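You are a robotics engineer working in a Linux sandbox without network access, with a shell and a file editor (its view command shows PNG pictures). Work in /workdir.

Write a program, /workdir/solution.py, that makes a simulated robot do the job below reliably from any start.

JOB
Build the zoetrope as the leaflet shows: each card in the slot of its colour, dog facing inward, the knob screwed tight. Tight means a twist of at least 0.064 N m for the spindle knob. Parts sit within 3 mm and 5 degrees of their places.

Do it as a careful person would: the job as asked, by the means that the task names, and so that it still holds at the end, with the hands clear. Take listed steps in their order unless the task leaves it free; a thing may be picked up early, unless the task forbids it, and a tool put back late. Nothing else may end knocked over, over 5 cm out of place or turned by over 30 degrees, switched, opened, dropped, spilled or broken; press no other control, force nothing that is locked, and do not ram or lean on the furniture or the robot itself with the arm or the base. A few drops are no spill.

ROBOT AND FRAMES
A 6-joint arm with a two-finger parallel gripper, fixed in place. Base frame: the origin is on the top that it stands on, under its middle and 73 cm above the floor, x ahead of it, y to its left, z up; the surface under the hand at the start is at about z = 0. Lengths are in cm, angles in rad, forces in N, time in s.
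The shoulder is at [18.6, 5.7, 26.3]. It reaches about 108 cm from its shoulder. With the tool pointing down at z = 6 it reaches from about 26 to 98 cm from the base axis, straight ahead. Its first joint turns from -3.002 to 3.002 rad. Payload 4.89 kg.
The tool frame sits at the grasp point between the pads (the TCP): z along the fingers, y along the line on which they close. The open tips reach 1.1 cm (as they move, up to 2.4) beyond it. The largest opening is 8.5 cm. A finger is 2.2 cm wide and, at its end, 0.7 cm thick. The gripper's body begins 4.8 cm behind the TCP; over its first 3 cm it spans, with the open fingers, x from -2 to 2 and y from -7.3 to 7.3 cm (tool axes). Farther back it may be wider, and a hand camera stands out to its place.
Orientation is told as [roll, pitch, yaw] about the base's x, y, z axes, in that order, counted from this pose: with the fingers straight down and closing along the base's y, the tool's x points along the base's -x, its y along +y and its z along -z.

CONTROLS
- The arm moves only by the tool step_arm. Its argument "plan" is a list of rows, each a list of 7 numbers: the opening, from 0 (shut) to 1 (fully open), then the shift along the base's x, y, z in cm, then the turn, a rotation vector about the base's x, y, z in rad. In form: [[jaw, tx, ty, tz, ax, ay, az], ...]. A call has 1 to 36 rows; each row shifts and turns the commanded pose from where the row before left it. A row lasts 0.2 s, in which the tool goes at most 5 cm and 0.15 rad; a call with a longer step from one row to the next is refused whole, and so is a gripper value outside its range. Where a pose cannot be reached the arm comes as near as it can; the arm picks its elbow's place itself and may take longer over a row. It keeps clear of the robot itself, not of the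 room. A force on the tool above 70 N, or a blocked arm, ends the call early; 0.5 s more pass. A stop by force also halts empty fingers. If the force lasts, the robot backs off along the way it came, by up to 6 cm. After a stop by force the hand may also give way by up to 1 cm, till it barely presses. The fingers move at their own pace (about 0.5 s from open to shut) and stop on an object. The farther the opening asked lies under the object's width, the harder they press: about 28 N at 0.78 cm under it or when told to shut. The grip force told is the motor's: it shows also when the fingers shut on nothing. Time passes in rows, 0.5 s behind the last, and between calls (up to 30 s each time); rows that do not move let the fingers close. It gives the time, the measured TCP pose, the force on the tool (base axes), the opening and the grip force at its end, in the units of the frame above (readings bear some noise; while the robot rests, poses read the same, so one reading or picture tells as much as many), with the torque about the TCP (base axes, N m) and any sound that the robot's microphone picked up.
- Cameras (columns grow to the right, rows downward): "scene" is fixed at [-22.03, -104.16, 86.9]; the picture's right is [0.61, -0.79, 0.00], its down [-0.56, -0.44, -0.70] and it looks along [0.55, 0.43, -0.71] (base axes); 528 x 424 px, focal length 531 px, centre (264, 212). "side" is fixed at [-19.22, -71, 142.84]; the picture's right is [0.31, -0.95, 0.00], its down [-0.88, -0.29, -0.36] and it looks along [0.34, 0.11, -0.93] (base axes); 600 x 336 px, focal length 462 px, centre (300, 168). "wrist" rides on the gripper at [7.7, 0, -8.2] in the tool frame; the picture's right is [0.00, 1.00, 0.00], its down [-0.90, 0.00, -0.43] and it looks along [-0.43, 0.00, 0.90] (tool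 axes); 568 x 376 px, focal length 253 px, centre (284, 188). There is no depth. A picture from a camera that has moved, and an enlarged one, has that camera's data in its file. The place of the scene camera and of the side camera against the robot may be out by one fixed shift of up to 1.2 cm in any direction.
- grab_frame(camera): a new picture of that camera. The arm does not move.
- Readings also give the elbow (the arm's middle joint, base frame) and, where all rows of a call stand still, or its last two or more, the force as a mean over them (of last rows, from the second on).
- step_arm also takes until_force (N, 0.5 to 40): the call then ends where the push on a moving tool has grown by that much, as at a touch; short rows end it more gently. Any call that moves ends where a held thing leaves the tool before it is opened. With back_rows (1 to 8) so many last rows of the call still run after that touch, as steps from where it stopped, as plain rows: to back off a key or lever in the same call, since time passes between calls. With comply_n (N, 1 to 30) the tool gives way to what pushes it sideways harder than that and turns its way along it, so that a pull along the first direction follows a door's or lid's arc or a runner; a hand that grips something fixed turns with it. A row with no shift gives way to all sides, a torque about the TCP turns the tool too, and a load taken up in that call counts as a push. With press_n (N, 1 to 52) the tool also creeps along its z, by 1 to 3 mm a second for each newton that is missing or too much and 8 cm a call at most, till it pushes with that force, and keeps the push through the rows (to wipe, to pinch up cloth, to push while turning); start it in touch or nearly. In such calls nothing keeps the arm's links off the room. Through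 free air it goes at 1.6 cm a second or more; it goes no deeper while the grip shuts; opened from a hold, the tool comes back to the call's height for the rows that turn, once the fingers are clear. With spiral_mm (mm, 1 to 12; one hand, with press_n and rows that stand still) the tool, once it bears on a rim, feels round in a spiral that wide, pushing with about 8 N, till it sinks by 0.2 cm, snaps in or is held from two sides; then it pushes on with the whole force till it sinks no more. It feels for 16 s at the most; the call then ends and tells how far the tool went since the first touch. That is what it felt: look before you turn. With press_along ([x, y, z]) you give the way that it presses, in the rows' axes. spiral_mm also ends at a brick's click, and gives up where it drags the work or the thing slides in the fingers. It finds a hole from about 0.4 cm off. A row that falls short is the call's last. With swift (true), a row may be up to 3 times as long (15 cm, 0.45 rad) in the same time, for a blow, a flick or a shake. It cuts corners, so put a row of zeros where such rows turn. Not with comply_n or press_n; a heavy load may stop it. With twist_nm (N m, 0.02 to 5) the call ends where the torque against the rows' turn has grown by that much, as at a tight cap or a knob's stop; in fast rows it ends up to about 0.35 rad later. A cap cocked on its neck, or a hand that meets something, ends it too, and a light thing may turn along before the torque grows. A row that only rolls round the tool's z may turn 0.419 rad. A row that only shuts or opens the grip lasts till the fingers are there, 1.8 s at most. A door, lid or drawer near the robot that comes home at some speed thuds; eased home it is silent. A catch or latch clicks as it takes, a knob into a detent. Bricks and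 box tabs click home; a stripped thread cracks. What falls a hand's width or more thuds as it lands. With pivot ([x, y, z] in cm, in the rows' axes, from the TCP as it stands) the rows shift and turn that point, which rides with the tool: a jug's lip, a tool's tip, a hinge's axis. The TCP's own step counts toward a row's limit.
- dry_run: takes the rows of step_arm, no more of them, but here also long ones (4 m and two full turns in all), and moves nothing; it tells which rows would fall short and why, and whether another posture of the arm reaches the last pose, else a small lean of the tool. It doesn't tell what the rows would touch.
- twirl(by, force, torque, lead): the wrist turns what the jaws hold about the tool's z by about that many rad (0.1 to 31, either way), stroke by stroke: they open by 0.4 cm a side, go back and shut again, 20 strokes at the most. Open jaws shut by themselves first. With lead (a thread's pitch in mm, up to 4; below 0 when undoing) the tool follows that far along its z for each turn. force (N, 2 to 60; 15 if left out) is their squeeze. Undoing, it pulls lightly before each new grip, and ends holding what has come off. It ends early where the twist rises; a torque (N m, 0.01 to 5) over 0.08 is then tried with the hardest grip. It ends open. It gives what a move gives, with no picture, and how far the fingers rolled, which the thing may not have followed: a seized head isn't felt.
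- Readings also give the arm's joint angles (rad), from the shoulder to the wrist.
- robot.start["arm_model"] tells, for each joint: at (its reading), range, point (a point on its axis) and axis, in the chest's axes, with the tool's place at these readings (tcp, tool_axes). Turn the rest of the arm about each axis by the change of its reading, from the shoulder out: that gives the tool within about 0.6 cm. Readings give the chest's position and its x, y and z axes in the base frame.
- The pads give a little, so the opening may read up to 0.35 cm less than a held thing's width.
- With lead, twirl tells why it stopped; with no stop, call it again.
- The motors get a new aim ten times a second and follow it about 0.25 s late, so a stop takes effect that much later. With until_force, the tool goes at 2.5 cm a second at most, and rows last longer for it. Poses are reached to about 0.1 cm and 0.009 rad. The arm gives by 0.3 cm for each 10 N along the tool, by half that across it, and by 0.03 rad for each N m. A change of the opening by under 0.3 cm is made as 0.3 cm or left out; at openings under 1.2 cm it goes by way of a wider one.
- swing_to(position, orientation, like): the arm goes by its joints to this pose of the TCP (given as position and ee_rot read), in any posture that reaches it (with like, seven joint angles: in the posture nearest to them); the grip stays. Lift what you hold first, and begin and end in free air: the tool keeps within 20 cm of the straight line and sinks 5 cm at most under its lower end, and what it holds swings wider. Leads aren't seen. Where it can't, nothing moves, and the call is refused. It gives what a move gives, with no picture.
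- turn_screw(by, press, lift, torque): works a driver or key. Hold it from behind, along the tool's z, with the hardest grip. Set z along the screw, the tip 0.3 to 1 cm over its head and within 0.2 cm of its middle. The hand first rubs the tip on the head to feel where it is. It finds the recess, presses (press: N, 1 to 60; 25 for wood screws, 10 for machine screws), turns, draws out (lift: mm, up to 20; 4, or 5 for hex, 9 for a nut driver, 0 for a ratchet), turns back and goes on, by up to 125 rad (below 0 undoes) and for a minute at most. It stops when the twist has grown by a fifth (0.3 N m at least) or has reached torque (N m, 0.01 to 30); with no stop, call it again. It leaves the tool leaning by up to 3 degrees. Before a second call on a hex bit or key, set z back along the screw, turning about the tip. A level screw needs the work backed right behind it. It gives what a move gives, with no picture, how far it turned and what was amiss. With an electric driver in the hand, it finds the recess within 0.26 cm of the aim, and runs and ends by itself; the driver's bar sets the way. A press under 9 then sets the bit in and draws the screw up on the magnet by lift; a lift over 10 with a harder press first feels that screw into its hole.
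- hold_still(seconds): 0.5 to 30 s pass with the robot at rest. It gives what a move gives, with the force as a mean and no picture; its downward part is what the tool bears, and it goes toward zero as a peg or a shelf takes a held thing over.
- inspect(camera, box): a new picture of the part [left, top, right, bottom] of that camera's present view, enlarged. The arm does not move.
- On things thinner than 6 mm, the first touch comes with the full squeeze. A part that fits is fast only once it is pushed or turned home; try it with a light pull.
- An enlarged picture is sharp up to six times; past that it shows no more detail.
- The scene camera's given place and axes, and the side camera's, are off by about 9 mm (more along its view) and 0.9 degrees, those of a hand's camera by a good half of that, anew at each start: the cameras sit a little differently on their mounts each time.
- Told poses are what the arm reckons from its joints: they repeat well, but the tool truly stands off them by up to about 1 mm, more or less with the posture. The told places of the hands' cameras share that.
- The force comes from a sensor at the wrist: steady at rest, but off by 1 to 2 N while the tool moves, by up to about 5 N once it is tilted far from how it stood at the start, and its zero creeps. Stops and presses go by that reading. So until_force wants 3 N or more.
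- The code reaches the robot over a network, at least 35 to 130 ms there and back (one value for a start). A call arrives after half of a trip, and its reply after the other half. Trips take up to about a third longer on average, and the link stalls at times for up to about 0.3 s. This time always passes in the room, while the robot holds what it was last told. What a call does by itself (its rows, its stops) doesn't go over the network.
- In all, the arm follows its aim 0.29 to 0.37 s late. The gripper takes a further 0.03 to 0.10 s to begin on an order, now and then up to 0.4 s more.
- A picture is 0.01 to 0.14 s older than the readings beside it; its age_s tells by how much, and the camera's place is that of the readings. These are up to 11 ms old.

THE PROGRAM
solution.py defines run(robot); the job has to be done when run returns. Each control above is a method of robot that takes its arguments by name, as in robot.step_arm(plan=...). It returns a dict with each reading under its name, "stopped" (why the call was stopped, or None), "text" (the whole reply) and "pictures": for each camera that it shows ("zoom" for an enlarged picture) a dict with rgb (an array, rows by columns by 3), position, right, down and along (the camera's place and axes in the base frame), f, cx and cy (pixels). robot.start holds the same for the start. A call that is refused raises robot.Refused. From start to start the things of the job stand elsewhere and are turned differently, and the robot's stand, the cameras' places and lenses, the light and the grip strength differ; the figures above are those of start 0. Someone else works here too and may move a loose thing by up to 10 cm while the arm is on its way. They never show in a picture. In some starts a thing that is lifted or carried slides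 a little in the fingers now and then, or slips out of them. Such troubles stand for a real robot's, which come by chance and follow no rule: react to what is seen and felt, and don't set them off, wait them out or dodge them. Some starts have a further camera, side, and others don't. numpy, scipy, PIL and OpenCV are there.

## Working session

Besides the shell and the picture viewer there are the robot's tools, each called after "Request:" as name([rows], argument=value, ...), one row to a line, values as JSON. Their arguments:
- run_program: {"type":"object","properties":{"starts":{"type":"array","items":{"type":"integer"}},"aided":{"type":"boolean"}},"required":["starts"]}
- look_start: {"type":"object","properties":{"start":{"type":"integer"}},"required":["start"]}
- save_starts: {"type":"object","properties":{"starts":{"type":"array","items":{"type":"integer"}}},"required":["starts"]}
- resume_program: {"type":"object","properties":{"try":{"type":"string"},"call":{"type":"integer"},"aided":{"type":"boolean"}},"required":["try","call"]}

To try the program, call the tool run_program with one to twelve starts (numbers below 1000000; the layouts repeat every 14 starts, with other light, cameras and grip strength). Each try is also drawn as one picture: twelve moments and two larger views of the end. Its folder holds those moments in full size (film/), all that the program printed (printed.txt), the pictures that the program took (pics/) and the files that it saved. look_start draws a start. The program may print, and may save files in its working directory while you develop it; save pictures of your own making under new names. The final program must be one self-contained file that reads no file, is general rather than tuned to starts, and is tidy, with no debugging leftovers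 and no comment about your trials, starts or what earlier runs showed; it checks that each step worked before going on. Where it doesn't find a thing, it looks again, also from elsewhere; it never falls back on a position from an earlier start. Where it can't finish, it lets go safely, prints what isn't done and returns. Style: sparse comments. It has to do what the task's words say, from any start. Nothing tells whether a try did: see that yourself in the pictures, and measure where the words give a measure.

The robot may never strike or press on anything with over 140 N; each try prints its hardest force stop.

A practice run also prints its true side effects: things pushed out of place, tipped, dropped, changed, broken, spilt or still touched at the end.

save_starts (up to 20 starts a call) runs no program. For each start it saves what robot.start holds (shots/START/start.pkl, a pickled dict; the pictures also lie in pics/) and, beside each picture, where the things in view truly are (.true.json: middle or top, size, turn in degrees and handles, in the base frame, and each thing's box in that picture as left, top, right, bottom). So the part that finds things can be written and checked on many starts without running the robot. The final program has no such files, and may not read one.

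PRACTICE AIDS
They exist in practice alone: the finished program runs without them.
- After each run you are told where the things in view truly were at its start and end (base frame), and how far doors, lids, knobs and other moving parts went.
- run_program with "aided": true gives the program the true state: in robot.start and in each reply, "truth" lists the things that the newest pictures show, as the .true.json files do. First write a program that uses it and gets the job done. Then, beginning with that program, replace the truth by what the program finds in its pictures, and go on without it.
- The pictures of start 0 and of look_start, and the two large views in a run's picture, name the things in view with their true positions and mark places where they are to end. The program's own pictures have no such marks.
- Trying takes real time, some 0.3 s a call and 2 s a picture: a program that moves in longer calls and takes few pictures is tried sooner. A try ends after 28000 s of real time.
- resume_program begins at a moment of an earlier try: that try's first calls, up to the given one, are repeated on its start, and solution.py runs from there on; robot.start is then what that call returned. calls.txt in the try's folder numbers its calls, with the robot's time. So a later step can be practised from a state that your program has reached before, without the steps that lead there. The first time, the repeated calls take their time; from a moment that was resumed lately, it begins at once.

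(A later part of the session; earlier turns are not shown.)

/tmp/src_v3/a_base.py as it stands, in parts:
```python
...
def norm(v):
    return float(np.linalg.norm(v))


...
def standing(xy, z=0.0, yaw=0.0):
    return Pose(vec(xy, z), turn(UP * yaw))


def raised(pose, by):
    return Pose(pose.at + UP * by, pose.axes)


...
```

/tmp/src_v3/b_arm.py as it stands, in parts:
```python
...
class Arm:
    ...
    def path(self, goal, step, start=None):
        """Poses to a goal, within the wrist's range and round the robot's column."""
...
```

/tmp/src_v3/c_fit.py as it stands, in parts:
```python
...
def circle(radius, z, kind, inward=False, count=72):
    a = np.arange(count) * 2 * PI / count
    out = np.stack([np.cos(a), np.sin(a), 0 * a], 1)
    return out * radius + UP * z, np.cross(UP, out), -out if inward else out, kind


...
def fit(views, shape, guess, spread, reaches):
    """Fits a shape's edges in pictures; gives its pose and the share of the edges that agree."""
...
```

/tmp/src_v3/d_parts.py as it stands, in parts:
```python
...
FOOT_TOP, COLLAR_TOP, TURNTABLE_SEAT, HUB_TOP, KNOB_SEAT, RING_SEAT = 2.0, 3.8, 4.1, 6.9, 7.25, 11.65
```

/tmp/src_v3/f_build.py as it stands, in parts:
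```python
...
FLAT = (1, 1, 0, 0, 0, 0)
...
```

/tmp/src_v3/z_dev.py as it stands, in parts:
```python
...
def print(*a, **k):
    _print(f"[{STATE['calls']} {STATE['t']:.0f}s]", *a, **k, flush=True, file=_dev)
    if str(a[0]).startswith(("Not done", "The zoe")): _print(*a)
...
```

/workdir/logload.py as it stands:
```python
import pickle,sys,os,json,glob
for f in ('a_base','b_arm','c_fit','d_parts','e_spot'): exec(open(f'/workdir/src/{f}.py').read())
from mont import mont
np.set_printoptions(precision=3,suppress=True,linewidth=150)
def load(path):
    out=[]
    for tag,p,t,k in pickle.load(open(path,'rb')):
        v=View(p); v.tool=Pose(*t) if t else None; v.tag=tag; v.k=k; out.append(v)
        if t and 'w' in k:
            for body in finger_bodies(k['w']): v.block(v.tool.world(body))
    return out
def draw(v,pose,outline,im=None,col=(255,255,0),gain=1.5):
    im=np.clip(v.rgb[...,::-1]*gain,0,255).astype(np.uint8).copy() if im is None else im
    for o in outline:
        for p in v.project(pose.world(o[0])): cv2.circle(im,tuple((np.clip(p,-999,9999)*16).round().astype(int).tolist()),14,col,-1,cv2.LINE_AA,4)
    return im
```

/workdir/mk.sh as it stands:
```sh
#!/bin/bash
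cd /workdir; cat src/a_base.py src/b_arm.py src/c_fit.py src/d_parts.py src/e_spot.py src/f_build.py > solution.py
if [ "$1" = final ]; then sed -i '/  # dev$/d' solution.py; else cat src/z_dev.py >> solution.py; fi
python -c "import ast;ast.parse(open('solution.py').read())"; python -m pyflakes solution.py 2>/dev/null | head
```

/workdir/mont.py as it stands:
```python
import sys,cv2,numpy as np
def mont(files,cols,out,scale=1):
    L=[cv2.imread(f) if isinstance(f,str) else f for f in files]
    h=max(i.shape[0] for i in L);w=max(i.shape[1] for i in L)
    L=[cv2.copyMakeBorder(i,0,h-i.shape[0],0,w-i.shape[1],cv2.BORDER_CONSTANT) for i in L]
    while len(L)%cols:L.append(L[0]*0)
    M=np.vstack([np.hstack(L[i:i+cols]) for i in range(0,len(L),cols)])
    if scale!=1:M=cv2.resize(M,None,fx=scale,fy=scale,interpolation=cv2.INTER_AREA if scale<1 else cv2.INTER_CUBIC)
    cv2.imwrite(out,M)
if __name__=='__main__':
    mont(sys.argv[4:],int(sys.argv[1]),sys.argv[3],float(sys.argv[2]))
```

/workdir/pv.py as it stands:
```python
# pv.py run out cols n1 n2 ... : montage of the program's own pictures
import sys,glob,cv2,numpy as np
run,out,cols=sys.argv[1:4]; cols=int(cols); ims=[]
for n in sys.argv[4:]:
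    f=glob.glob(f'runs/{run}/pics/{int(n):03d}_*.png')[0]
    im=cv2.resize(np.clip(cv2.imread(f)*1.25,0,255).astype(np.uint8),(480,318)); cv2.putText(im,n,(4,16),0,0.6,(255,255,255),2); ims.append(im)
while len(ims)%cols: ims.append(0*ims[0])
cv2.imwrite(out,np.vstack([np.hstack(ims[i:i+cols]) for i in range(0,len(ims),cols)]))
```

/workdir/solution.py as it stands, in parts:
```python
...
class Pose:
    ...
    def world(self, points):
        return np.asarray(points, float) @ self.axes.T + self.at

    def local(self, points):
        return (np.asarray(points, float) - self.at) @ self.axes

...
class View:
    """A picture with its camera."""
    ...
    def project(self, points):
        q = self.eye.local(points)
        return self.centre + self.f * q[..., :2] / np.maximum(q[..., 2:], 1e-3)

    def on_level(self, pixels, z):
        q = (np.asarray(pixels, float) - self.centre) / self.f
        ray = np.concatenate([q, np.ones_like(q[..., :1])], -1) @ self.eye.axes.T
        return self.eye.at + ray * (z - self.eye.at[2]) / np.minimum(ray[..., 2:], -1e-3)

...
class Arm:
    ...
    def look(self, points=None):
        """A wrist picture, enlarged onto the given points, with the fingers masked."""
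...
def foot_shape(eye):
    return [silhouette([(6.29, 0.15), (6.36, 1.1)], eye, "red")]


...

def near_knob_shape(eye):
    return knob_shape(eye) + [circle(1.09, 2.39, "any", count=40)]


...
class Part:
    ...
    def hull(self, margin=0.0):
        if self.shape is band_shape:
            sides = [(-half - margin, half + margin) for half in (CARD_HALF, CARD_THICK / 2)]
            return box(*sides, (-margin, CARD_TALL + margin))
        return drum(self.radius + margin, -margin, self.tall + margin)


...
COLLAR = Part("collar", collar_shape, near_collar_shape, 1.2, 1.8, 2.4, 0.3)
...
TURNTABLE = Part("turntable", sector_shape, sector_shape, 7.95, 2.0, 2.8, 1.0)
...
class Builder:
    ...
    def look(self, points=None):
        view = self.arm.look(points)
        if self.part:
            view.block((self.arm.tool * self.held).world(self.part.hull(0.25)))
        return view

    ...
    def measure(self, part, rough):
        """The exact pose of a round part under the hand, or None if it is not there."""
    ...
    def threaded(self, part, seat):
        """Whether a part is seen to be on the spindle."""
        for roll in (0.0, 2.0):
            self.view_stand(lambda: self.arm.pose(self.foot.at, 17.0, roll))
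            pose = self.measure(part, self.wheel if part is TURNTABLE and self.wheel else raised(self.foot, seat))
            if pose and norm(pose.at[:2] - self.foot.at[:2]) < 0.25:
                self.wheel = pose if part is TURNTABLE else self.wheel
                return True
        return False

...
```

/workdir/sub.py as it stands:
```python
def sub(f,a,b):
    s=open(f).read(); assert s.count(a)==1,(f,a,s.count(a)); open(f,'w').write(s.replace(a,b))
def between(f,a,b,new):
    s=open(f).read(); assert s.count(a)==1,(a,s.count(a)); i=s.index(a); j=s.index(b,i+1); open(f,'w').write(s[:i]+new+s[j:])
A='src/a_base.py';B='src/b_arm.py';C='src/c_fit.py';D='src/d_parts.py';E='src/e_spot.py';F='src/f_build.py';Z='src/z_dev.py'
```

```bash
cd /workdir && ls runs/*/log.pkl | wc -l; ls runs/*/log.pkl | tail -5; ls runs/061_start134/pics | sed -n '1,400p' | grep -v json | tr '\n' ' ' | cut -c1-1500; cat src/z_dev.py | head -83; cat runs/061_start134/printed.txt
```

```text
151
runs/060_start28/log.pkl
runs/060_start29/log.pkl
runs/060_start30/log.pkl
runs/060_start31/log.pkl
runs/060_start32/log.pkl
000_scene.png 000_side.png 000_wrist.png 010_wrist.png 013_zoom.png 018_zoom.png 024_zoom.png 028_zoom.png 032_zoom.png 035_zoom.png 040_zoom.png 045_zoom.png 048_zoom.png 053_zoom.png 059_zoom.png 063_wrist.png 067_wrist.png 070_wrist.png 074_wrist.png 075_scene.png 076_side.png 080_wrist.png 085_zoom.png 090_wrist.png 095_wrist.png 096_zoom.png 1000_zoom.png 1003_wrist.png 1007_zoom.png 1011_zoom.png 101_wrist.png 1029_zoom.png 102_zoom.png 1030_zoom.png 1045_zoom.png 1046_zoom.png 1049_wrist.png 1053_zoom.png 1057_zoom.png 106_wrist.png 1075_zoom.png 1076_zoom.png 107_zoom.png 1094_zoom.png 1095_zoom.png 1098_wrist.png 1102_zoom.png 1106_zoom.png 1119_zoom.png 1120_zoom.png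 1137_zoom.png 1138_zoom.png 1141_wrist.png 1144_wrist.png 1148_zoom.png 1152_zoom.png 1164_zoom.png 1165_zoom.png 1183_zoom.png 1184_zoom.png 1187_wrist.png 1190_wrist.png 1194_zoom.png 1198_zoom.png 119_zoom.png 1213_zoom.png 1214_zoom.png 1232_zoom.png 1233_zoom.png 1236_wrist.png 1239_wrist.png 1242_wrist.png 1246_zoom.png 1250_zoom.png 1264_zoom.png 1265_zoom.png 1281_zoom.png 1282_zoom.png 1285_zoom.png 1288_wrist.png 1292_zoom.png 1303_wrist.png 1308_wrist.png 1321_zoom.png 1322_zoom.png 136_zoom.png 137_zoom.png 160_zoom.png 161_zoom.png 163_zoom.png 164_zoom.png 168_wrist.png 171_wrist.png 174_wrist.png 178_wrist.png 179_scene.png 180_side.png 183_wrist.png 187_wrist.png 188_zoom.png 191_wrist.png 192_zoom.png 195_wrist.png 196_zoom.png 201_zoom.png 205_wrist.png 208_wrist.png 212_wrist.png 215_


# ---- development logging ----
import pickle, inspect as _inspect, time as _time
np.set_printoptions(precision=2, suppress=True, linewidth=200)
LOG, STATE = [], {"calls": 0, "t": 0, "truth": {}}
_print = print
_dev = open("dev.txt", "w")
def print(*a, **k):
    _print(f"[{STATE['calls']} {STATE['t']:.0f}s]", *a, **k, flush=True, file=_dev)
    if str(a[0]).startswith(("Not done", "The zoe")): _print(*a)
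class Spy:
    def __init__(s, robot): s.robot = robot; s.start = robot.start; s.Refused = robot.Refused
    def __getattr__(s, n):
        f = getattr(s.robot, n)
        def g(**k):
            r = f(**k); STATE["calls"] += 1; STATE["t"] = r.get("time_s", STATE["t"])
            for t in r.get("truth", []): STATE["truth"].setdefault(t["name"], {})
            if "truth" in r and r.get("pictures"): STATE["last"] = r["truth"]
            extra = [l for l in r["text"].split("\n") if n == "step_arm" and not l.startswith(("time_s", "position", "ee_rot", "wrist_force", "mean force", "torque", "width", "finger_force", "joint", "elbow", "chest", "truth", "stops so far"))]
            if STATE["calls"] > 1500 + STATE.get("extra", 0): raise RuntimeError("too long")
            if extra: print("   !", [e[:70] for e in extra], r["position"], "F", r["wrist_force"], "w", r["width"])
            return r
        return g
_look = Arm.look
def look(self, points=None):
    v = _look(self, points); v.call = STATE["calls"]
    v.entry = dict(w=self.width, call=v.call, truth=STATE.get("last"), fits=[])
    tag = "/".join(f.function for f in _inspect.stack(0)[1:5] if f.function not in ("look", "g", "wrapped"))
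    LOG.append((tag, dict(rgb=v.rgb, f=v.f, cx=v.centre[0] + .5, cy=v.centre[1] + .5, position=v.eye.at, right=v.eye.axes[:, 0], down=v.eye.axes[:, 1], along=v.eye.axes[:, 2]), (v.tool.at, v.tool.axes), v.entry))
    return v
Arm.look = look
_fit = fit
def fit(views, shape, guess, spread, reaches):
    p, q = _fit(views, shape, guess, spread, reaches)
    for v in views:
        v.entry["fits"].append((q, np.vstack([p.world(o[0]) for o in shape(p.local(v.eye.at))])))
    if len(views) < 3: print("     fit", shape.__name__, p.at, f"q={q:.2f}")
    return p, q
def wrap_method(name, after=None):
    f = getattr(Builder, name)
    def wrapped(self, *a, **k):
        before = self.held
        if not after: print(" >", name, *[getattr(x, "name", getattr(x, "at", x)) for x in a if not callable(x)])
        r = f(self, *a, **k)
        if after: after(self, before, r, a)
        return r
    setattr(Builder, name, wrapped)
_recover = Builder.recover
def recover(self):
    part = self.part
    _recover(self)
    if part:
        self.overlook(self.arm.tool.at)
        for t in STATE.get("last", []):
            if norm(np.array(t["centre"][:2]) - self.arm.tool.at[:2]) < 16: print("   NOTE after", part.name, "|", t["name"], t["centre"], t["tilt"]) if (t["tilt"] > 1 or part.name.split()[-1] in t["name"] and "card" not in t["name"]) else 0
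Builder.recover = recover
def _held(self, before, r, a):
    d = before.inverse() * self.held
    print("     hold change", self.held.at - before.at, np.degrees(rotvec(self.held.axes @ before.axes.T)), "w", self.arm.width)
    LOG[-1][3]["held"] = (self.held.at, self.held.axes); LOG[-1][3]["held0"] = (before.at, before.axes); LOG[-1][3]["part"] = self.part.name
    if STATE.get("last"):
        p = self.arm.tool * self.held
        mid = p.world([0, 0, {"turntable": 1.4}.get(self.part.name, self.part.tall / 2)])
        t = min(STATE["last"], key=lambda t: norm(t["centre"] - mid)); print("     truth", t["name"], t["centre"] - mid, "tilt", t["tilt"], "mine", round(np.degrees(math.acos(min(1, p.axes[2, 2]))), 1))
for n in ("thread", "fit_knob", "set_card", "set_ring", "search", "survey", "refind_foot", "draw_near", "spin", "recover", "take", "stand_up", "take_lightly"): wrap_method(n)
wrap_method("plan_stray_grip", lambda s, b, r, a: print("   edge grip", r[1].at, r[1].axes[:, 2], r[0].local(r[1].at)))
wrap_method("lift", lambda s, b, r, a: print("   lifted", s.arm.width, s.arm.reply["finger_force"]))
wrap_method("plan_clearing", lambda s, b, r, a: print("   clearing", r.at, r.axes[2], yaw_and_lean((r * a[1]).axes)))
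wrap_method("threaded", lambda s, b, r, a: print("   threaded", a[0].name, r))
wrap_method("measure_hold", _held)
wrap_method("lower", lambda s, b, r, a: print("     lower", np.round(a[0], 2), r, round(s.underside(), 2), s.arm.force))
wrap_method("locate", lambda s, b, r, a: print("   located", a[0].name, r.at, round(np.degrees(r.yaw))))
wrap_method("plan_grip", lambda s, b, r, a: print("   grip", r and (r.at, round(s.arm.roll(r.at, yaw_and_lean(r.axes)[0]), 2), yaw_and_lean(r.axes)[1])))
wrap_method("calibrate", lambda s, b, r, a: print("   calibrated", s.foot.at, s.arm.mount.at))
def run(robot):
    t0 = _time.process_time()
    try: Builder(Spy(robot)).build()
    except Exception:
        import traceback; print(traceback.format_exc()); _print("CRASH")
    finally:
        print("cpu", round(_time.process_time() - t0))
        pickle.dump(LOG, open("log.pkl", "wb"))
Trouble with the collar: the collar is not to be made out from close by
Trouble with the collar: the collar is not to be made out from close by
Trouble with the collar: the collar is not to be made out from close by
Trouble with the knob: the fingers met something on the way to the knob
The zoetrope is built.
```

```bash
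cd /workdir && python pv.py 061_start134 /tmp/a.png 2 161 164; grep -n "class View" -A60 src/a_base.py
```

```text
110:class View:
111-    """A picture with its camera."""
112-
113-    def __init__(self, picture):
114-        self.rgb = picture["rgb"]
115-        self.f = float(picture["f"])
116-        self.centre = np.array([picture["cx"], picture["cy"]], float) - 0.5
117-        axes = Rotation.from_matrix(np.array([picture[k] for k in ("right", "down", "along")]).T).as_matrix()
118-        self.eye = Pose(picture["position"], axes)
119-        self.tool = None
120-        self.size = np.array(self.rgb.shape[1::-1])
121-        self.smooth = cv2.GaussianBlur(self.rgb.astype(np.float32), (0, 0), 0.8)
122-        self.cover = np.zeros(self.rgb.shape[:2], np.uint8)
123-
124-    def project(self, points):
125-        q = self.eye.local(points)
126-        return self.centre + self.f * q[..., :2] / np.maximum(q[..., 2:], 1e-3)
127-
128-    def on_level(self, pixels, z):
129-        q = (np.asarray(pixels, float) - self.centre) / self.f
130-        ray = np.concatenate([q, np.ones_like(q[..., :1])], -1) @ self.eye.axes.T
131-        return self.eye.at + ray * (z - self.eye.at[2]) / np.minimum(ray[..., 2:], -1e-3)
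132-
133-    def scale(self, point):
134-        """Pixels per cm at a point."""
135-        return self.f / max(self.eye.local(point)[2], 1e-3)
136-
137-    def block(self, corners):
138-        """Marks a convex body as standing in the way."""
139-        hull = cv2.convexHull(np.clip(self.project(corners), -2e4, 2e4).round().astype(np.int32))
140-        cv2.fillConvexPoly(self.cover, hull, 1)
141-
142-    def shows(self, pixels, margin=1):
143-        p = np.clip(pixels.round(), 0, self.size - 1).astype(int)
144-        inside = np.all((pixels >= margin) & (pixels <= self.size - 1 - margin), -1)
145-        return inside & (self.cover[p[..., 1], p[..., 0]] == 0)
146-
147-    def sample(self, pixels):
148-        grid = np.asarray(pixels, np.float32).reshape(len(pixels), -1, 2)
149-        colours = cv2.remap(self.smooth, grid, None, cv2.INTER_LINEAR, borderMode=cv2.BORDER_REPLICATE)
150-        return colours.reshape(*np.shape(pixels)[:-1], 3)
```

View /tmp/a.png

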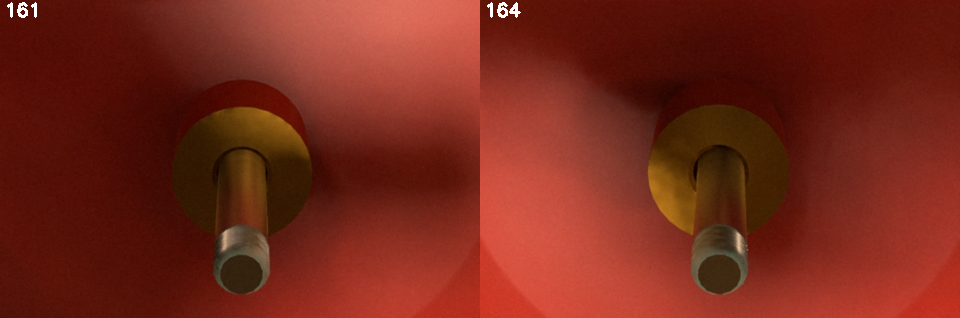

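```bash
cd /workdir && cat > /tmp/t1.py <<'E'
import sys; sys.path.insert(0,'/workdir')
from logload import *
import collections
from multiprocessing import Pool
def top_shape(eye): return [circle(1.195,1.8,"red",True)]
def any_shape(eye): return [circle(1.195,1.8,"any")]
def one(p):
    out=[]
    try: vs=load(p)
    except Exception as e: return out
    foot=None; seen=0
    for v in vs:
        if v.tag.startswith('measure_stand') and v.k['fits'] and len(v.k['fits'][-1][1])==72:
            pts=v.k['fits'][-1][1]; 
            # centre by fit again
            c=pts.mean(0); f,q=fit([v],foot_shape,standing(c[:2],0.0),FLAT,(0.8,0.4,0.2,0.1))
            foot=standing(f.at)
            if 'over_spindle' in v.tag and seen==0:
                seen=1
                r=[]
                for sh in (top_shape,any_shape):
                    ps,q=fit([v],sh,raised(foot,FOOT_TOP),FLAT,(0.3,0.15,0.1)); r+=[q,norm(ps.at[:2]-foot.at[:2])]
                out.append((p,'neg',v.k['call'],r))
        if v.tag.startswith('measure/threaded') and len(v.k['fits'])==2 and foot is not None and abs(v.k['fits'][0][1][:,2].min()-FOOT_TOP)<0.3:
            r=[]
            for sh in (top_shape,any_shape):
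                ps,q=fit([v],sh,raised(foot,FOOT_TOP),FLAT,(0.3,0.15,0.1)); r+=[q,norm(ps.at[:2]-foot.at[:2])]
            out.append((p,'pos',v.k['call'],r+[v.k['fits'][0][0]]))
    return out
if __name__=='__main__':
    ps=sorted(glob.glob('runs/*/log.pkl'))
    with Pool(4) as P: res=sum(P.map(one,ps),[])
    pickle.dump(res,open('/tmp/res.pkl','wb'))
    for kind in ('pos','neg'):
        a=np.array([r[3] for r in res if r[1]==kind]); print(kind,len(a)); print(np.percentile(a,[0,5,25,50,75,95,100],axis=0))
    for r in sorted([r for r in res if r[1]=='pos'],key=lambda r:r[3][0])[:12]: print(r[0],r[2],np.array(r[3]))
E
grep -n "FOOT_TOP" src/d_parts.py src/a_base.py| head -3; nproc; time python /tmp/t1.py
```

```text
src/d_parts.py:128:FOOT_TOP, COLLAR_TOP, TURNTABLE_SEAT, HUB_TOP, KNOB_SEAT, RING_SEAT = 2.0, 3.8, 4.1, 6.9, 7.25, 11.65
2multiprocessing.pool.RemoteTraceback: 
"""
Traceback (most recent call last):
  File "/tmp/t1.py", line 16, in one
    c=pts.mean(0); f,q=fit([v],foot_shape,standing(c[:2],0.0),FLAT,(0.8,0.4,0.2,0.1))
                                                              ^^^^
NameError: name 'FLAT' is not defined
"""

The above exception was the direct cause of the following exception:

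Traceback (most recent call last):
  File "/tmp/t1.py", line 32, in <module>
    with Pool(4) as P: res=sum(P.map(one,ps),[])
                               ~~~~~^^^^^^^^
NameError: name 'FLAT' is not defined

real	0m9.459s
user	0m7.438s
sys	0m7.436s
```

```bash
cd /workdir && grep -n "^FLAT" src/*.py; sed -i "s/^import collections/import collections\n$(grep -h '^FLAT' src/f_build.py)/; s/Pool(4)/Pool(2)/" /tmp/t1.py; time python /tmp/t1.py
```

```text
src/f_build.py:6:FLAT = (1, 1, 0, 0, 0, 0)
pos 94
[[0.    0.    0.    0.    0.   ]
 [0.87  0.002 0.875 0.006 0.522]
 [0.875 0.028 0.889 0.03  0.67 ]
 [0.889 0.046 0.903 0.046 0.75 ]
 [0.889 0.06  0.917 0.061 0.806]
 [0.889 0.078 0.935 0.08  0.889]
 [0.903 0.097 0.958 0.287 0.944]]
neg 88
[[0.    0.    0.    0.   ]
 [0.    0.    0.    0.   ]
 [0.    0.    0.083 0.181]
 [0.    0.    0.097 0.244]
 [0.    0.    0.139 0.303]
 [0.083 0.141 0.19  0.371]
 [0.125 0.373 0.208 0.577]]
runs/019_start8/log.pkl 68 [0.    0.    0.083 0.172 0.097]
runs/019_start8/log.pkl 71 [0.    0.    0.    0.    0.153]
runs/060_start28/log.pkl 200 [0. 0. 0. 0. 0.]
runs/060_start28/log.pkl 203 [0.    0.    0.125 0.287 0.083]
runs/019_start6/log.pkl 74 [0.861 0.032 0.889 0.032 0.722]
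runs/018_start0/log.pkl 109 [0.875 0.073 0.875 0.071 0.653]
runs/018_start1/log.pkl 70 [0.875 0.066 0.903 0.062 0.806]
runs/018_start3/log.pkl 70 [0.875 0.046 0.875 0.048 0.792]
runs/018_start4/log.pkl 73 [0.875 0.014 0.903 0.013 0.764]
runs/018_start5/log.pkl 83 [0.875 0.045 0.889 0.042 0.778]
runs/019_start10/log.pkl 80 [0.875 0.02  0.903 0.019 0.708]
runs/019_start8/log.pkl 131 [0.875 0.058 0.917 0.06  0.806]
real	0m24.864s
user	0m23.066s
sys	0m13.699s
```

```bash
cd /workdir && cat > /tmp/t2.py <<'E'
import sys; sys.path.insert(0,'/workdir')
from logload import *
import collections
from multiprocessing import Pool
def one(p):
    out=[]
    try: L=pickle.load(open(p,'rb'))
    except Exception: return out
    for tag,pic,t,k in L:
        if not k.get('fits'): continue
        z=k['fits'][-1][1][:,2].min()
        if 'measure/threaded' in tag or 'ring_sits' in tag.split('/')[0] or tag.startswith('measure_stand') or tag.startswith('measure/'):
            key='/'.join(tag.split('/')[:2])+f' n{len(k["fits"])} z{round(z)}'
            out.append((key,max(f[0] for f in k['fits']),p,k['call']))
    return out
if __name__=='__main__':
    ps=[p for p in sorted(glob.glob('runs/*/log.pkl')) if int(p[5:8])>=30]
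    with Pool(2) as P: res=sum(P.map(one,ps),[])
    d=collections.defaultdict(list)
    for key,q,p,c in res: d[key].append((round(q,2),p[5:-8],c))
    for key in sorted(d):
        a=np.array([x[0] for x in d[key]]); print(key,len(a),np.percentile(a,[0,5,50]),sorted(d[key])[:3])
E
python /tmp/t2.py | cut -c1-230; python - <<'E'
import sys; sys.path.insert(0,'/workdir')
from logload import *
ims=[]
for p,cs in (('runs/019_start8/log.pkl',(68,71)),('runs/060_start28/log.pkl',(200,203))):
    for v in load(p):
        if v.k['call'] in cs: ims.append(cv2.resize(v.rgb[...,::-1],(360,240)))
cv2.imwrite('/tmp/a.png',np.hstack(ims))
for n in (161,164):
    j=json.load(open(f'runs/061_start134/pics/{n}_zoom.json')); print(list(j)[:12])
E
```

```text
measure/measure_stand n1 z5 580 [0.97 0.99 1.  ] [(0.97, '042_start72', 615), (0.97, '042_start72', 634), (0.97, '042_start72', 777)]
measure/pick n1 z0 69 [0.27 0.32 0.75] [(0.27, '040_start67', 196), (0.31, '041_start69', 366), (0.31, '041_start69', 561)]
measure/pick n1 z1 60 [0.99 1.   1.  ] [(0.99, '030_start55', 221), (0.99, '042_start81', 221), (1.0, '030_start55', 96)]
measure/pick n1 z2 144 [0.08 0.1  0.92] [(0.08, '040_start66', 172), (0.09, '041_start69', 377), (0.09, '041_start69', 548)]
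measure/pick n2 z-1 19 [0.47  0.488 0.49 ] [(0.47, '053_start1', 339), (0.49, '053_start1', 359), (0.49, '053_start1', 379)]
measure/pick n2 z0 282 [0.   0.21 0.94] [(0.0, '039_start7', 68), (0.0, '042_start74', 68), (0.0, '042_start82', 242)]
measure/pick n2 z1 5 [0.25  0.392 0.99 ] [(0.25, '057_start24', 576), (0.96, '057_start24', 131), (0.99, '056_start22', 98)]
measure/threaded n1 z4 99 [0.1  0.16 0.26] [(0.1, '040_start68', 160), (0.1, '041_start68', 133), (0.15, '040_start69', 191)]
measure/threaded n1 z5 45 [0.1  0.11 1.  ] [(0.1, '034_start61', 183), (0.11, '034_start61', 186), (0.11, '042_start81', 189)]
measure/threaded n1 z7 53 [0.29 0.3  0.77] [(0.29, '040_start68', 284), (0.3, '040_start68', 350), (0.3, '040_start68', 378)]
measure/threaded n2 z2 14 [0.    0.364 0.72 ] [(0.0, '060_start28', 200), (0.56, '041_start70', 159), (0.57, '034_start62', 99)]
measure/threaded n2 z3 27 [0.1  0.6  0.76] [(0.1, '060_start28', 203), (0.6, '040_start70', 118), (0.6, '041_start71', 90)]
measure_stand/view_stand n1 z0 91 [0.79  0.845 1.   ] [(0.79, '042_start82', 124), (0.81, '044_start109', 119), (0.82, '041_start70', 94)]
measure_stand/view_stand n1 z1 135 [0.61 0.72 0.97] [(0.61, '042_start82', 102), (0.69, '040_start71', 206), (0.69, '041_start71', 89)]
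ring_sits/attempt n1 z12 19 [0.65  0.677 0.71 ] [(0.65, '042_start75', 748), (0.68, '042_start73', 722), (0.68, '058_start26', 2091)]
['position', 'right', 'down', 'along', 'f', 'cx', 'cy', 'age_s']
['position', 'right', 'down', 'along', 'f', 'cx', 'cy', 'age_s']
```

View /tmp/a.png

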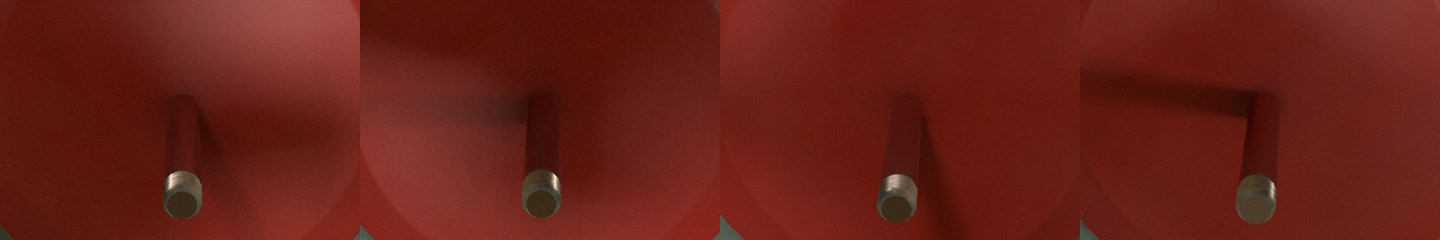

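```bash
cd /workdir && cat >> /tmp/t2.py <<'E'
    print()
    for key in ('measure/threaded n1 z4','measure/threaded n1 z7','measure/threaded n1 z5'):
        xs=[x for x in d[key] if not any(s in x[1] for s in ('040_start68','041_start68','040_start69','041_start69'))]
        print(key,sorted(x[0] for x in xs)); print([x for x in xs if x[0]<0.68])
E
python /tmp/t2.py | sed -n '/^$/,$p' | cut -c1-900
```

```text
measure/threaded n1 z4 [0.16, 0.16, 0.16, 0.17, 0.17, 0.17, 0.17, 0.17, 0.17, 0.18, 0.18, 0.19, 0.19, 0.19, 0.2, 0.21, 0.22, 0.22, 0.22, 0.22, 0.23, 0.24, 0.24, 0.24, 0.25, 0.25, 0.25, 0.26, 0.26, 0.26, 0.26, 0.26, 0.27, 0.27, 0.27, 0.27, 0.28, 0.28, 0.28, 0.29, 0.3, 0.31, 0.71, 0.72, 0.73, 0.73, 0.74, 0.75, 0.76, 0.77, 0.77, 0.77, 0.77, 0.77, 0.78, 0.78, 0.78, 0.79, 0.79, 0.79, 0.79, 0.79, 0.8, 0.8, 0.8, 0.8, 0.8, 0.8, 0.8, 0.81, 0.81, 0.81, 0.81, 0.81, 0.82, 0.83]
[(0.17, '040_start66', 134), (0.28, '040_start66', 137), (0.16, '040_start66', 162), (0.27, '040_start66', 165), (0.25, '040_start67', 119), (0.26, '040_start67', 122), (0.16, '040_start67', 151), (0.27, '040_start67', 154), (0.18, '040_start67', 185), (0.26, '040_start67', 188), (0.17, '040_start67', 228), (0.25, '040_start67', 231), (0.2, '040_start70', 147), (0.22, '040_start70', 150), (0.22, '040_start70', 179), (0.24, '040_start70', 182), (0.17, '040_start70', 208), (0.25, '040_start70', 211), (0.19, '040_start71', 120), (0.28, '040_start71', 123), (0.19, '040_start71', 152), (0.28, '040_start71', 155), (0.16, '041_start66', 130), (0.31, '041_start66', 133), (0.18, '041_start66', 162), (0.26, '041_start66', 165), (0.19, '041_start66', 284), (0.27, '041_start66', 287), (0.23, '041_start66', 544), (0.3, '041_start66', 547), (0.17, '041_start67', 132), (0.26, '041_start67', 135), (0.17
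measure/threaded n1 z7 [0.7, 0.7, 0.7, 0.71, 0.72, 0.76, 0.76, 0.77, 0.77, 0.78, 0.78, 0.78, 0.78, 0.79, 0.79, 0.79, 0.8, 0.8, 0.8, 0.81, 0.82, 0.82, 0.83, 0.83, 0.83, 0.84, 0.84, 0.84, 0.85, 0.85, 0.85, 0.86, 0.86, 0.86]
[]
measure/threaded n1 z5 [0.1, 0.11, 0.11, 0.11, 0.12, 0.13, 0.99, 0.99, 1.0, 1.0, 1.0, 1.0, 1.0, 1.0, 1.0, 1.0, 1.0, 1.0, 1.0, 1.0, 1.0, 1.0, 1.0, 1.0, 1.0, 1.0, 1.0, 1.0, 1.0, 1.0, 1.0, 1.0, 1.0, 1.0, 1.0, 1.0, 1.0, 1.0, 1.0, 1.0, 1.0, 1.0]
[(0.1, '034_start61', 183), (0.11, '034_start61', 186), (0.13, '041_start66', 701), (0.12, '041_start66', 704), (0.11, '042_start81', 189), (0.11, '042_start81', 192)]
```

```bash
cd /workdir && cat > /tmp/ed.py <<'E'
from sub import *
sub(D,'''def near_knob_shape(eye):''','''def seated_collar_shape(eye):
    """On the foot only the collar's top stands out, as its side mirrors the red."""
    return [circle(1.195, 1.8, "red", True)]


def near_knob_shape(eye):''')
sub(F,'''            pose = self.measure(part, self.wheel if part is TURNTABLE and self.wheel else raised(self.foot, seat))
''','''            rough = self.wheel if part is TURNTABLE and self.wheel else raised(self.foot, seat)
            if part is COLLAR:
                view = self.look(rough.world(part.hull(1.0)))
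                pose, quality = fit([view], seated_collar_shape, rough, FLAT, (0.3, 0.15, 0.1))
                pose = pose if quality > 0.5 else None
            else:
                pose = self.measure(part, rough)
''')
E
PYTHONPATH=.:$PYTHONPATH python /tmp/ed.py && ./mk.sh final && awk 'length>120' solution.py | wc -l && diff final_v3.py solution.py; python - <<'E'
import sys,json,glob,cv2,numpy as np
sys.path.insert(0,'/workdir')
import solution as S
def view(n):
    j=json.load(open(f'runs/061_start134/pics/{n}_zoom.json')); j['rgb']=cv2.imread(f'runs/061_start134/pics/{n}_zoom.png')[...,::-1].copy(); return S.View(j)
for a,b in ((160,161),(163,164)):
    va,vb=view(a),view(b)
    c=vb.on_level(vb.size/2,S.FOOT_TOP+0.9)
    f,q=S.fit([va],S.foot_shape,S.standing(c[:2]),S.FLAT,(1.5,0.8,0.4,0.2,0.1))
    p,q2=S.fit([vb],S.seated_collar_shape,S.raised(S.standing(f.at),S.FOOT_TOP),S.FLAT,(0.3,0.15,0.1))
    print(round(q,2),round(q2,2),np.round(p.at-f.at,2))
E
```

```text
0
498a499,503
> def seated_collar_shape(eye):
>     """On the foot only the collar's top stands out, as its side mirrors the red."""
>     return [circle(1.195, 1.8, "red", True)]
> 
> 
1659c1664,1670
<             pose = self.measure(part, self.wheel if part is TURNTABLE and self.wheel else raised(self.foot, seat))
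---
>             rough = self.wheel if part is TURNTABLE and self.wheel else raised(self.foot, seat)
>             if part is COLLAR:
>                 view = self.look(rough.world(part.hull(1.0)))
>                 pose, quality = fit([view], seated_collar_shape, rough, FLAT, (0.3, 0.15, 0.1))
>                 pose = pose if quality > 0.5 else None
>             else:
>                 pose = self.measure(part, rough)
0.32 0.64 [ 0.01 -0.18  2.  ]
0.35 0.58 [ 0.13 -0.05  2.  ]
```

```bash
cd /workdir && grep -n "def look" -A26 src/b_arm.py; python - <<'E'
import sys,json,glob,cv2,numpy as np
sys.path.insert(0,'/workdir')
import solution as S
def view(n):
    j=json.load(open(f'runs/061_start134/pics/{n}_zoom.json')); j['rgb']=cv2.imread(f'runs/061_start134/pics/{n}_zoom.png')[...,::-1].copy(); return S.View(j)
def draw(v,pose,outline):
    im=np.clip(v.rgb[...,::-1]*1.3,0,255).astype(np.uint8).copy()
    for o in outline:
        for p in v.project(pose.world(o[0])): cv2.circle(im,tuple(np.clip(p,-999,9999).round().astype(int).tolist()),1,(255,255,0),-1)
    return cv2.resize(im,(480,318))
ims=[]
for a,b in ((160,161),(163,164)):
    va,vb=view(a),view(b)
    c=vb.on_level(vb.size/2,S.FOOT_TOP+0.9)
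    f,q=S.fit([va],S.foot_shape,S.standing(c[:2]),S.FLAT,(1.5,0.8,0.4,0.2,0.1))
    p,q2=S.fit([vb],S.seated_collar_shape,S.raised(S.standing(f.at),S.FOOT_TOP),S.FLAT,(0.3,0.15,0.1))
    ims+= [draw(va,f,S.foot_shape(f.local(va.eye.at))),draw(vb,p,S.seated_collar_shape(0))]
cv2.imwrite('/tmp/a.png',np.vstack([np.hstack(ims[:2]),np.hstack(ims[2:])]))
E
```

```text
175:    def look(self, points=None):
176-        """A wrist picture, enlarged onto the given points, with the fingers masked."""
177-        lens = self.lens
178-        lens.eye = self.tool * self.mount
179-        half = lens.size / 2
180-        if points is not None:
181-            pixels = np.clip(lens.project(points), 0, lens.size)
182-            low, high = pixels.min(0), pixels.max(0)
183-            half = half * np.clip(((high - low) / lens.size).max(), 1 / 6, 1)
184-        if half[0] > 0.47 * lens.size[0]:
185-            view = View(self.robot.grab_frame(camera="wrist")["pictures"]["wrist"])
186-        else:
187-            middle = np.clip((low + high) / 2, half, lens.size - half)
188-            frame = [int(round(v)) for v in (*(middle - half), *(middle + half))]
189-            view = View(self.robot.inspect(camera="wrist", box=frame)["pictures"]["zoom"])
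190-        view.tool, view.eye = self.tool, lens.eye
191-        for body in finger_bodies(self.width):
192-            view.block(self.tool.world(body))
193-        return view
```

View /tmp/a.png

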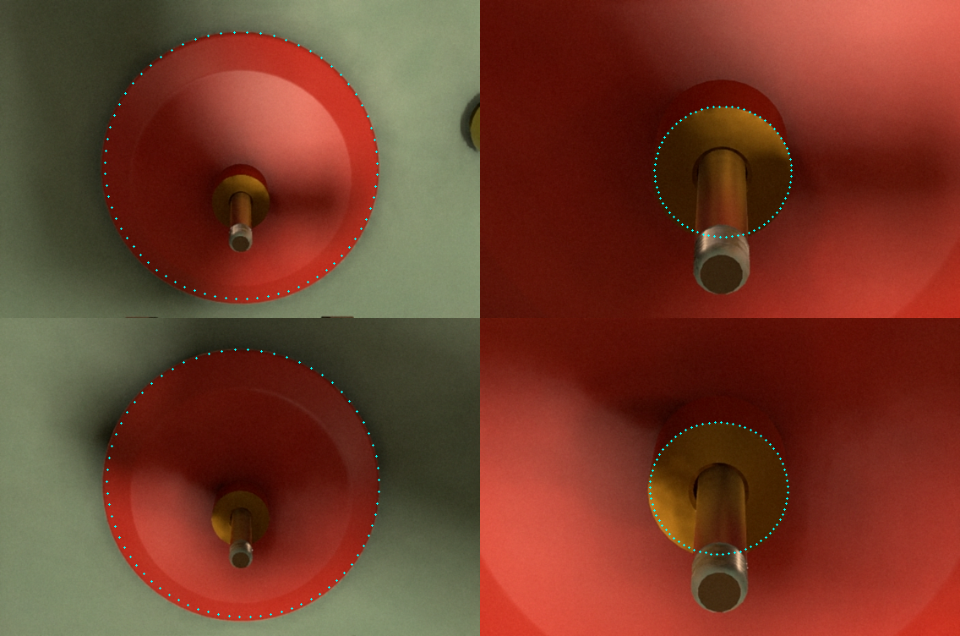

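Request:
run_program(starts=[134])

```text
start 134: the program ran to its end; ended at 1525 s after 1210 calls; force stops 0; side effects: none; picture: runs/062_start134/film.png
truly, at the start (base frame, cm): zoetrope foot middle [11.7, -62.2, 4.1], turned -109.0 degrees; picture card middle [29.5, -45.3, 5.5], turned -92.0 degrees; picture card middle [32.4, -73.0, 5.5], turned -122.0 degrees; picture card middle [34.8, -37.5, 5.5], turned -92.0 degrees; picture card middle [32.5, -82.4, 5.5], turned -122.0 degrees; picture card middle [29.8, -37.3, 5.5], turned -92.0 degrees; picture card middle [36.7, -75.6, 5.5], turned -122.0 degrees; picture card middle [28.2, -79.8, 5.5], turned -122.0 degrees; picture card middle [34.5, -45.5, 5.5], turned -92.0 degrees; slotted turntable middle [22.8, -99.3, 1.4], turned -124.0 degrees; rim ring middle [36.5, -19.6, 0.7], turned 9.0 degrees; bearing collar middle [3.9, -41.8, 0.9], turned 28.0 degrees; nylon washer middle [11.8, -77.7, 2.3], turned 85.0 degrees; nylon washer middle [11.3, -83.3, 2.3], turned 85.0 degrees; spindle knob middle [23.6, -61.1, 1.2], turned 88.0 degrees
truly, at the end (base frame, cm): picture card middle [16.7, -66.9, 8.6], turned -134.0 degrees; picture card middle [11.9, -69.1, 8.5], turned -179.0 degrees; picture card middle [7.1, -67.1, 8.5], turned 136.0 degrees; picture card middle [5.0, -62.3, 8.6], turned 91.0 degrees; picture card middle [30.1, -29.3, 3.9], turned 88.0 degrees; picture card middle [36.7, -75.6, 5.5], turned -122.0 degrees; picture card middle [28.2, -79.8, 5.5], turned -122.0 degrees; picture card middle [34.5, -45.5, 5.5], turned -92.0 degrees; slotted turntable middle [11.8, -62.2, 5.5], turned -134.0 degrees; rim ring middle [36.5, -19.6, 0.7], turned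 9.0 degrees; spindle knob middle [11.8, -62.2, 8.5], turned 160.0 degrees; peg block middle [11.5, -80.5, 1.3], turned -95.0 degrees
Trouble with the teal card: it slipped out of the fingers
Trouble with the teal card: the teal card is nowhere to be seen
Trouble with the teal card: the teal card is nowhere to be seen
Trouble with the teal card: the teal card is nowhere to be seen
Trouble with the teal card: the teal card is nowhere to be seen
Trouble with the teal card: the teal card is nowhere to be seen
Trouble with the teal card: the teal card is nowhere to be seen
Trouble with the teal card: the teal card is nowhere to be seen
Not done: the teal card, the blue card, the purple card, the pink card, the ring
```

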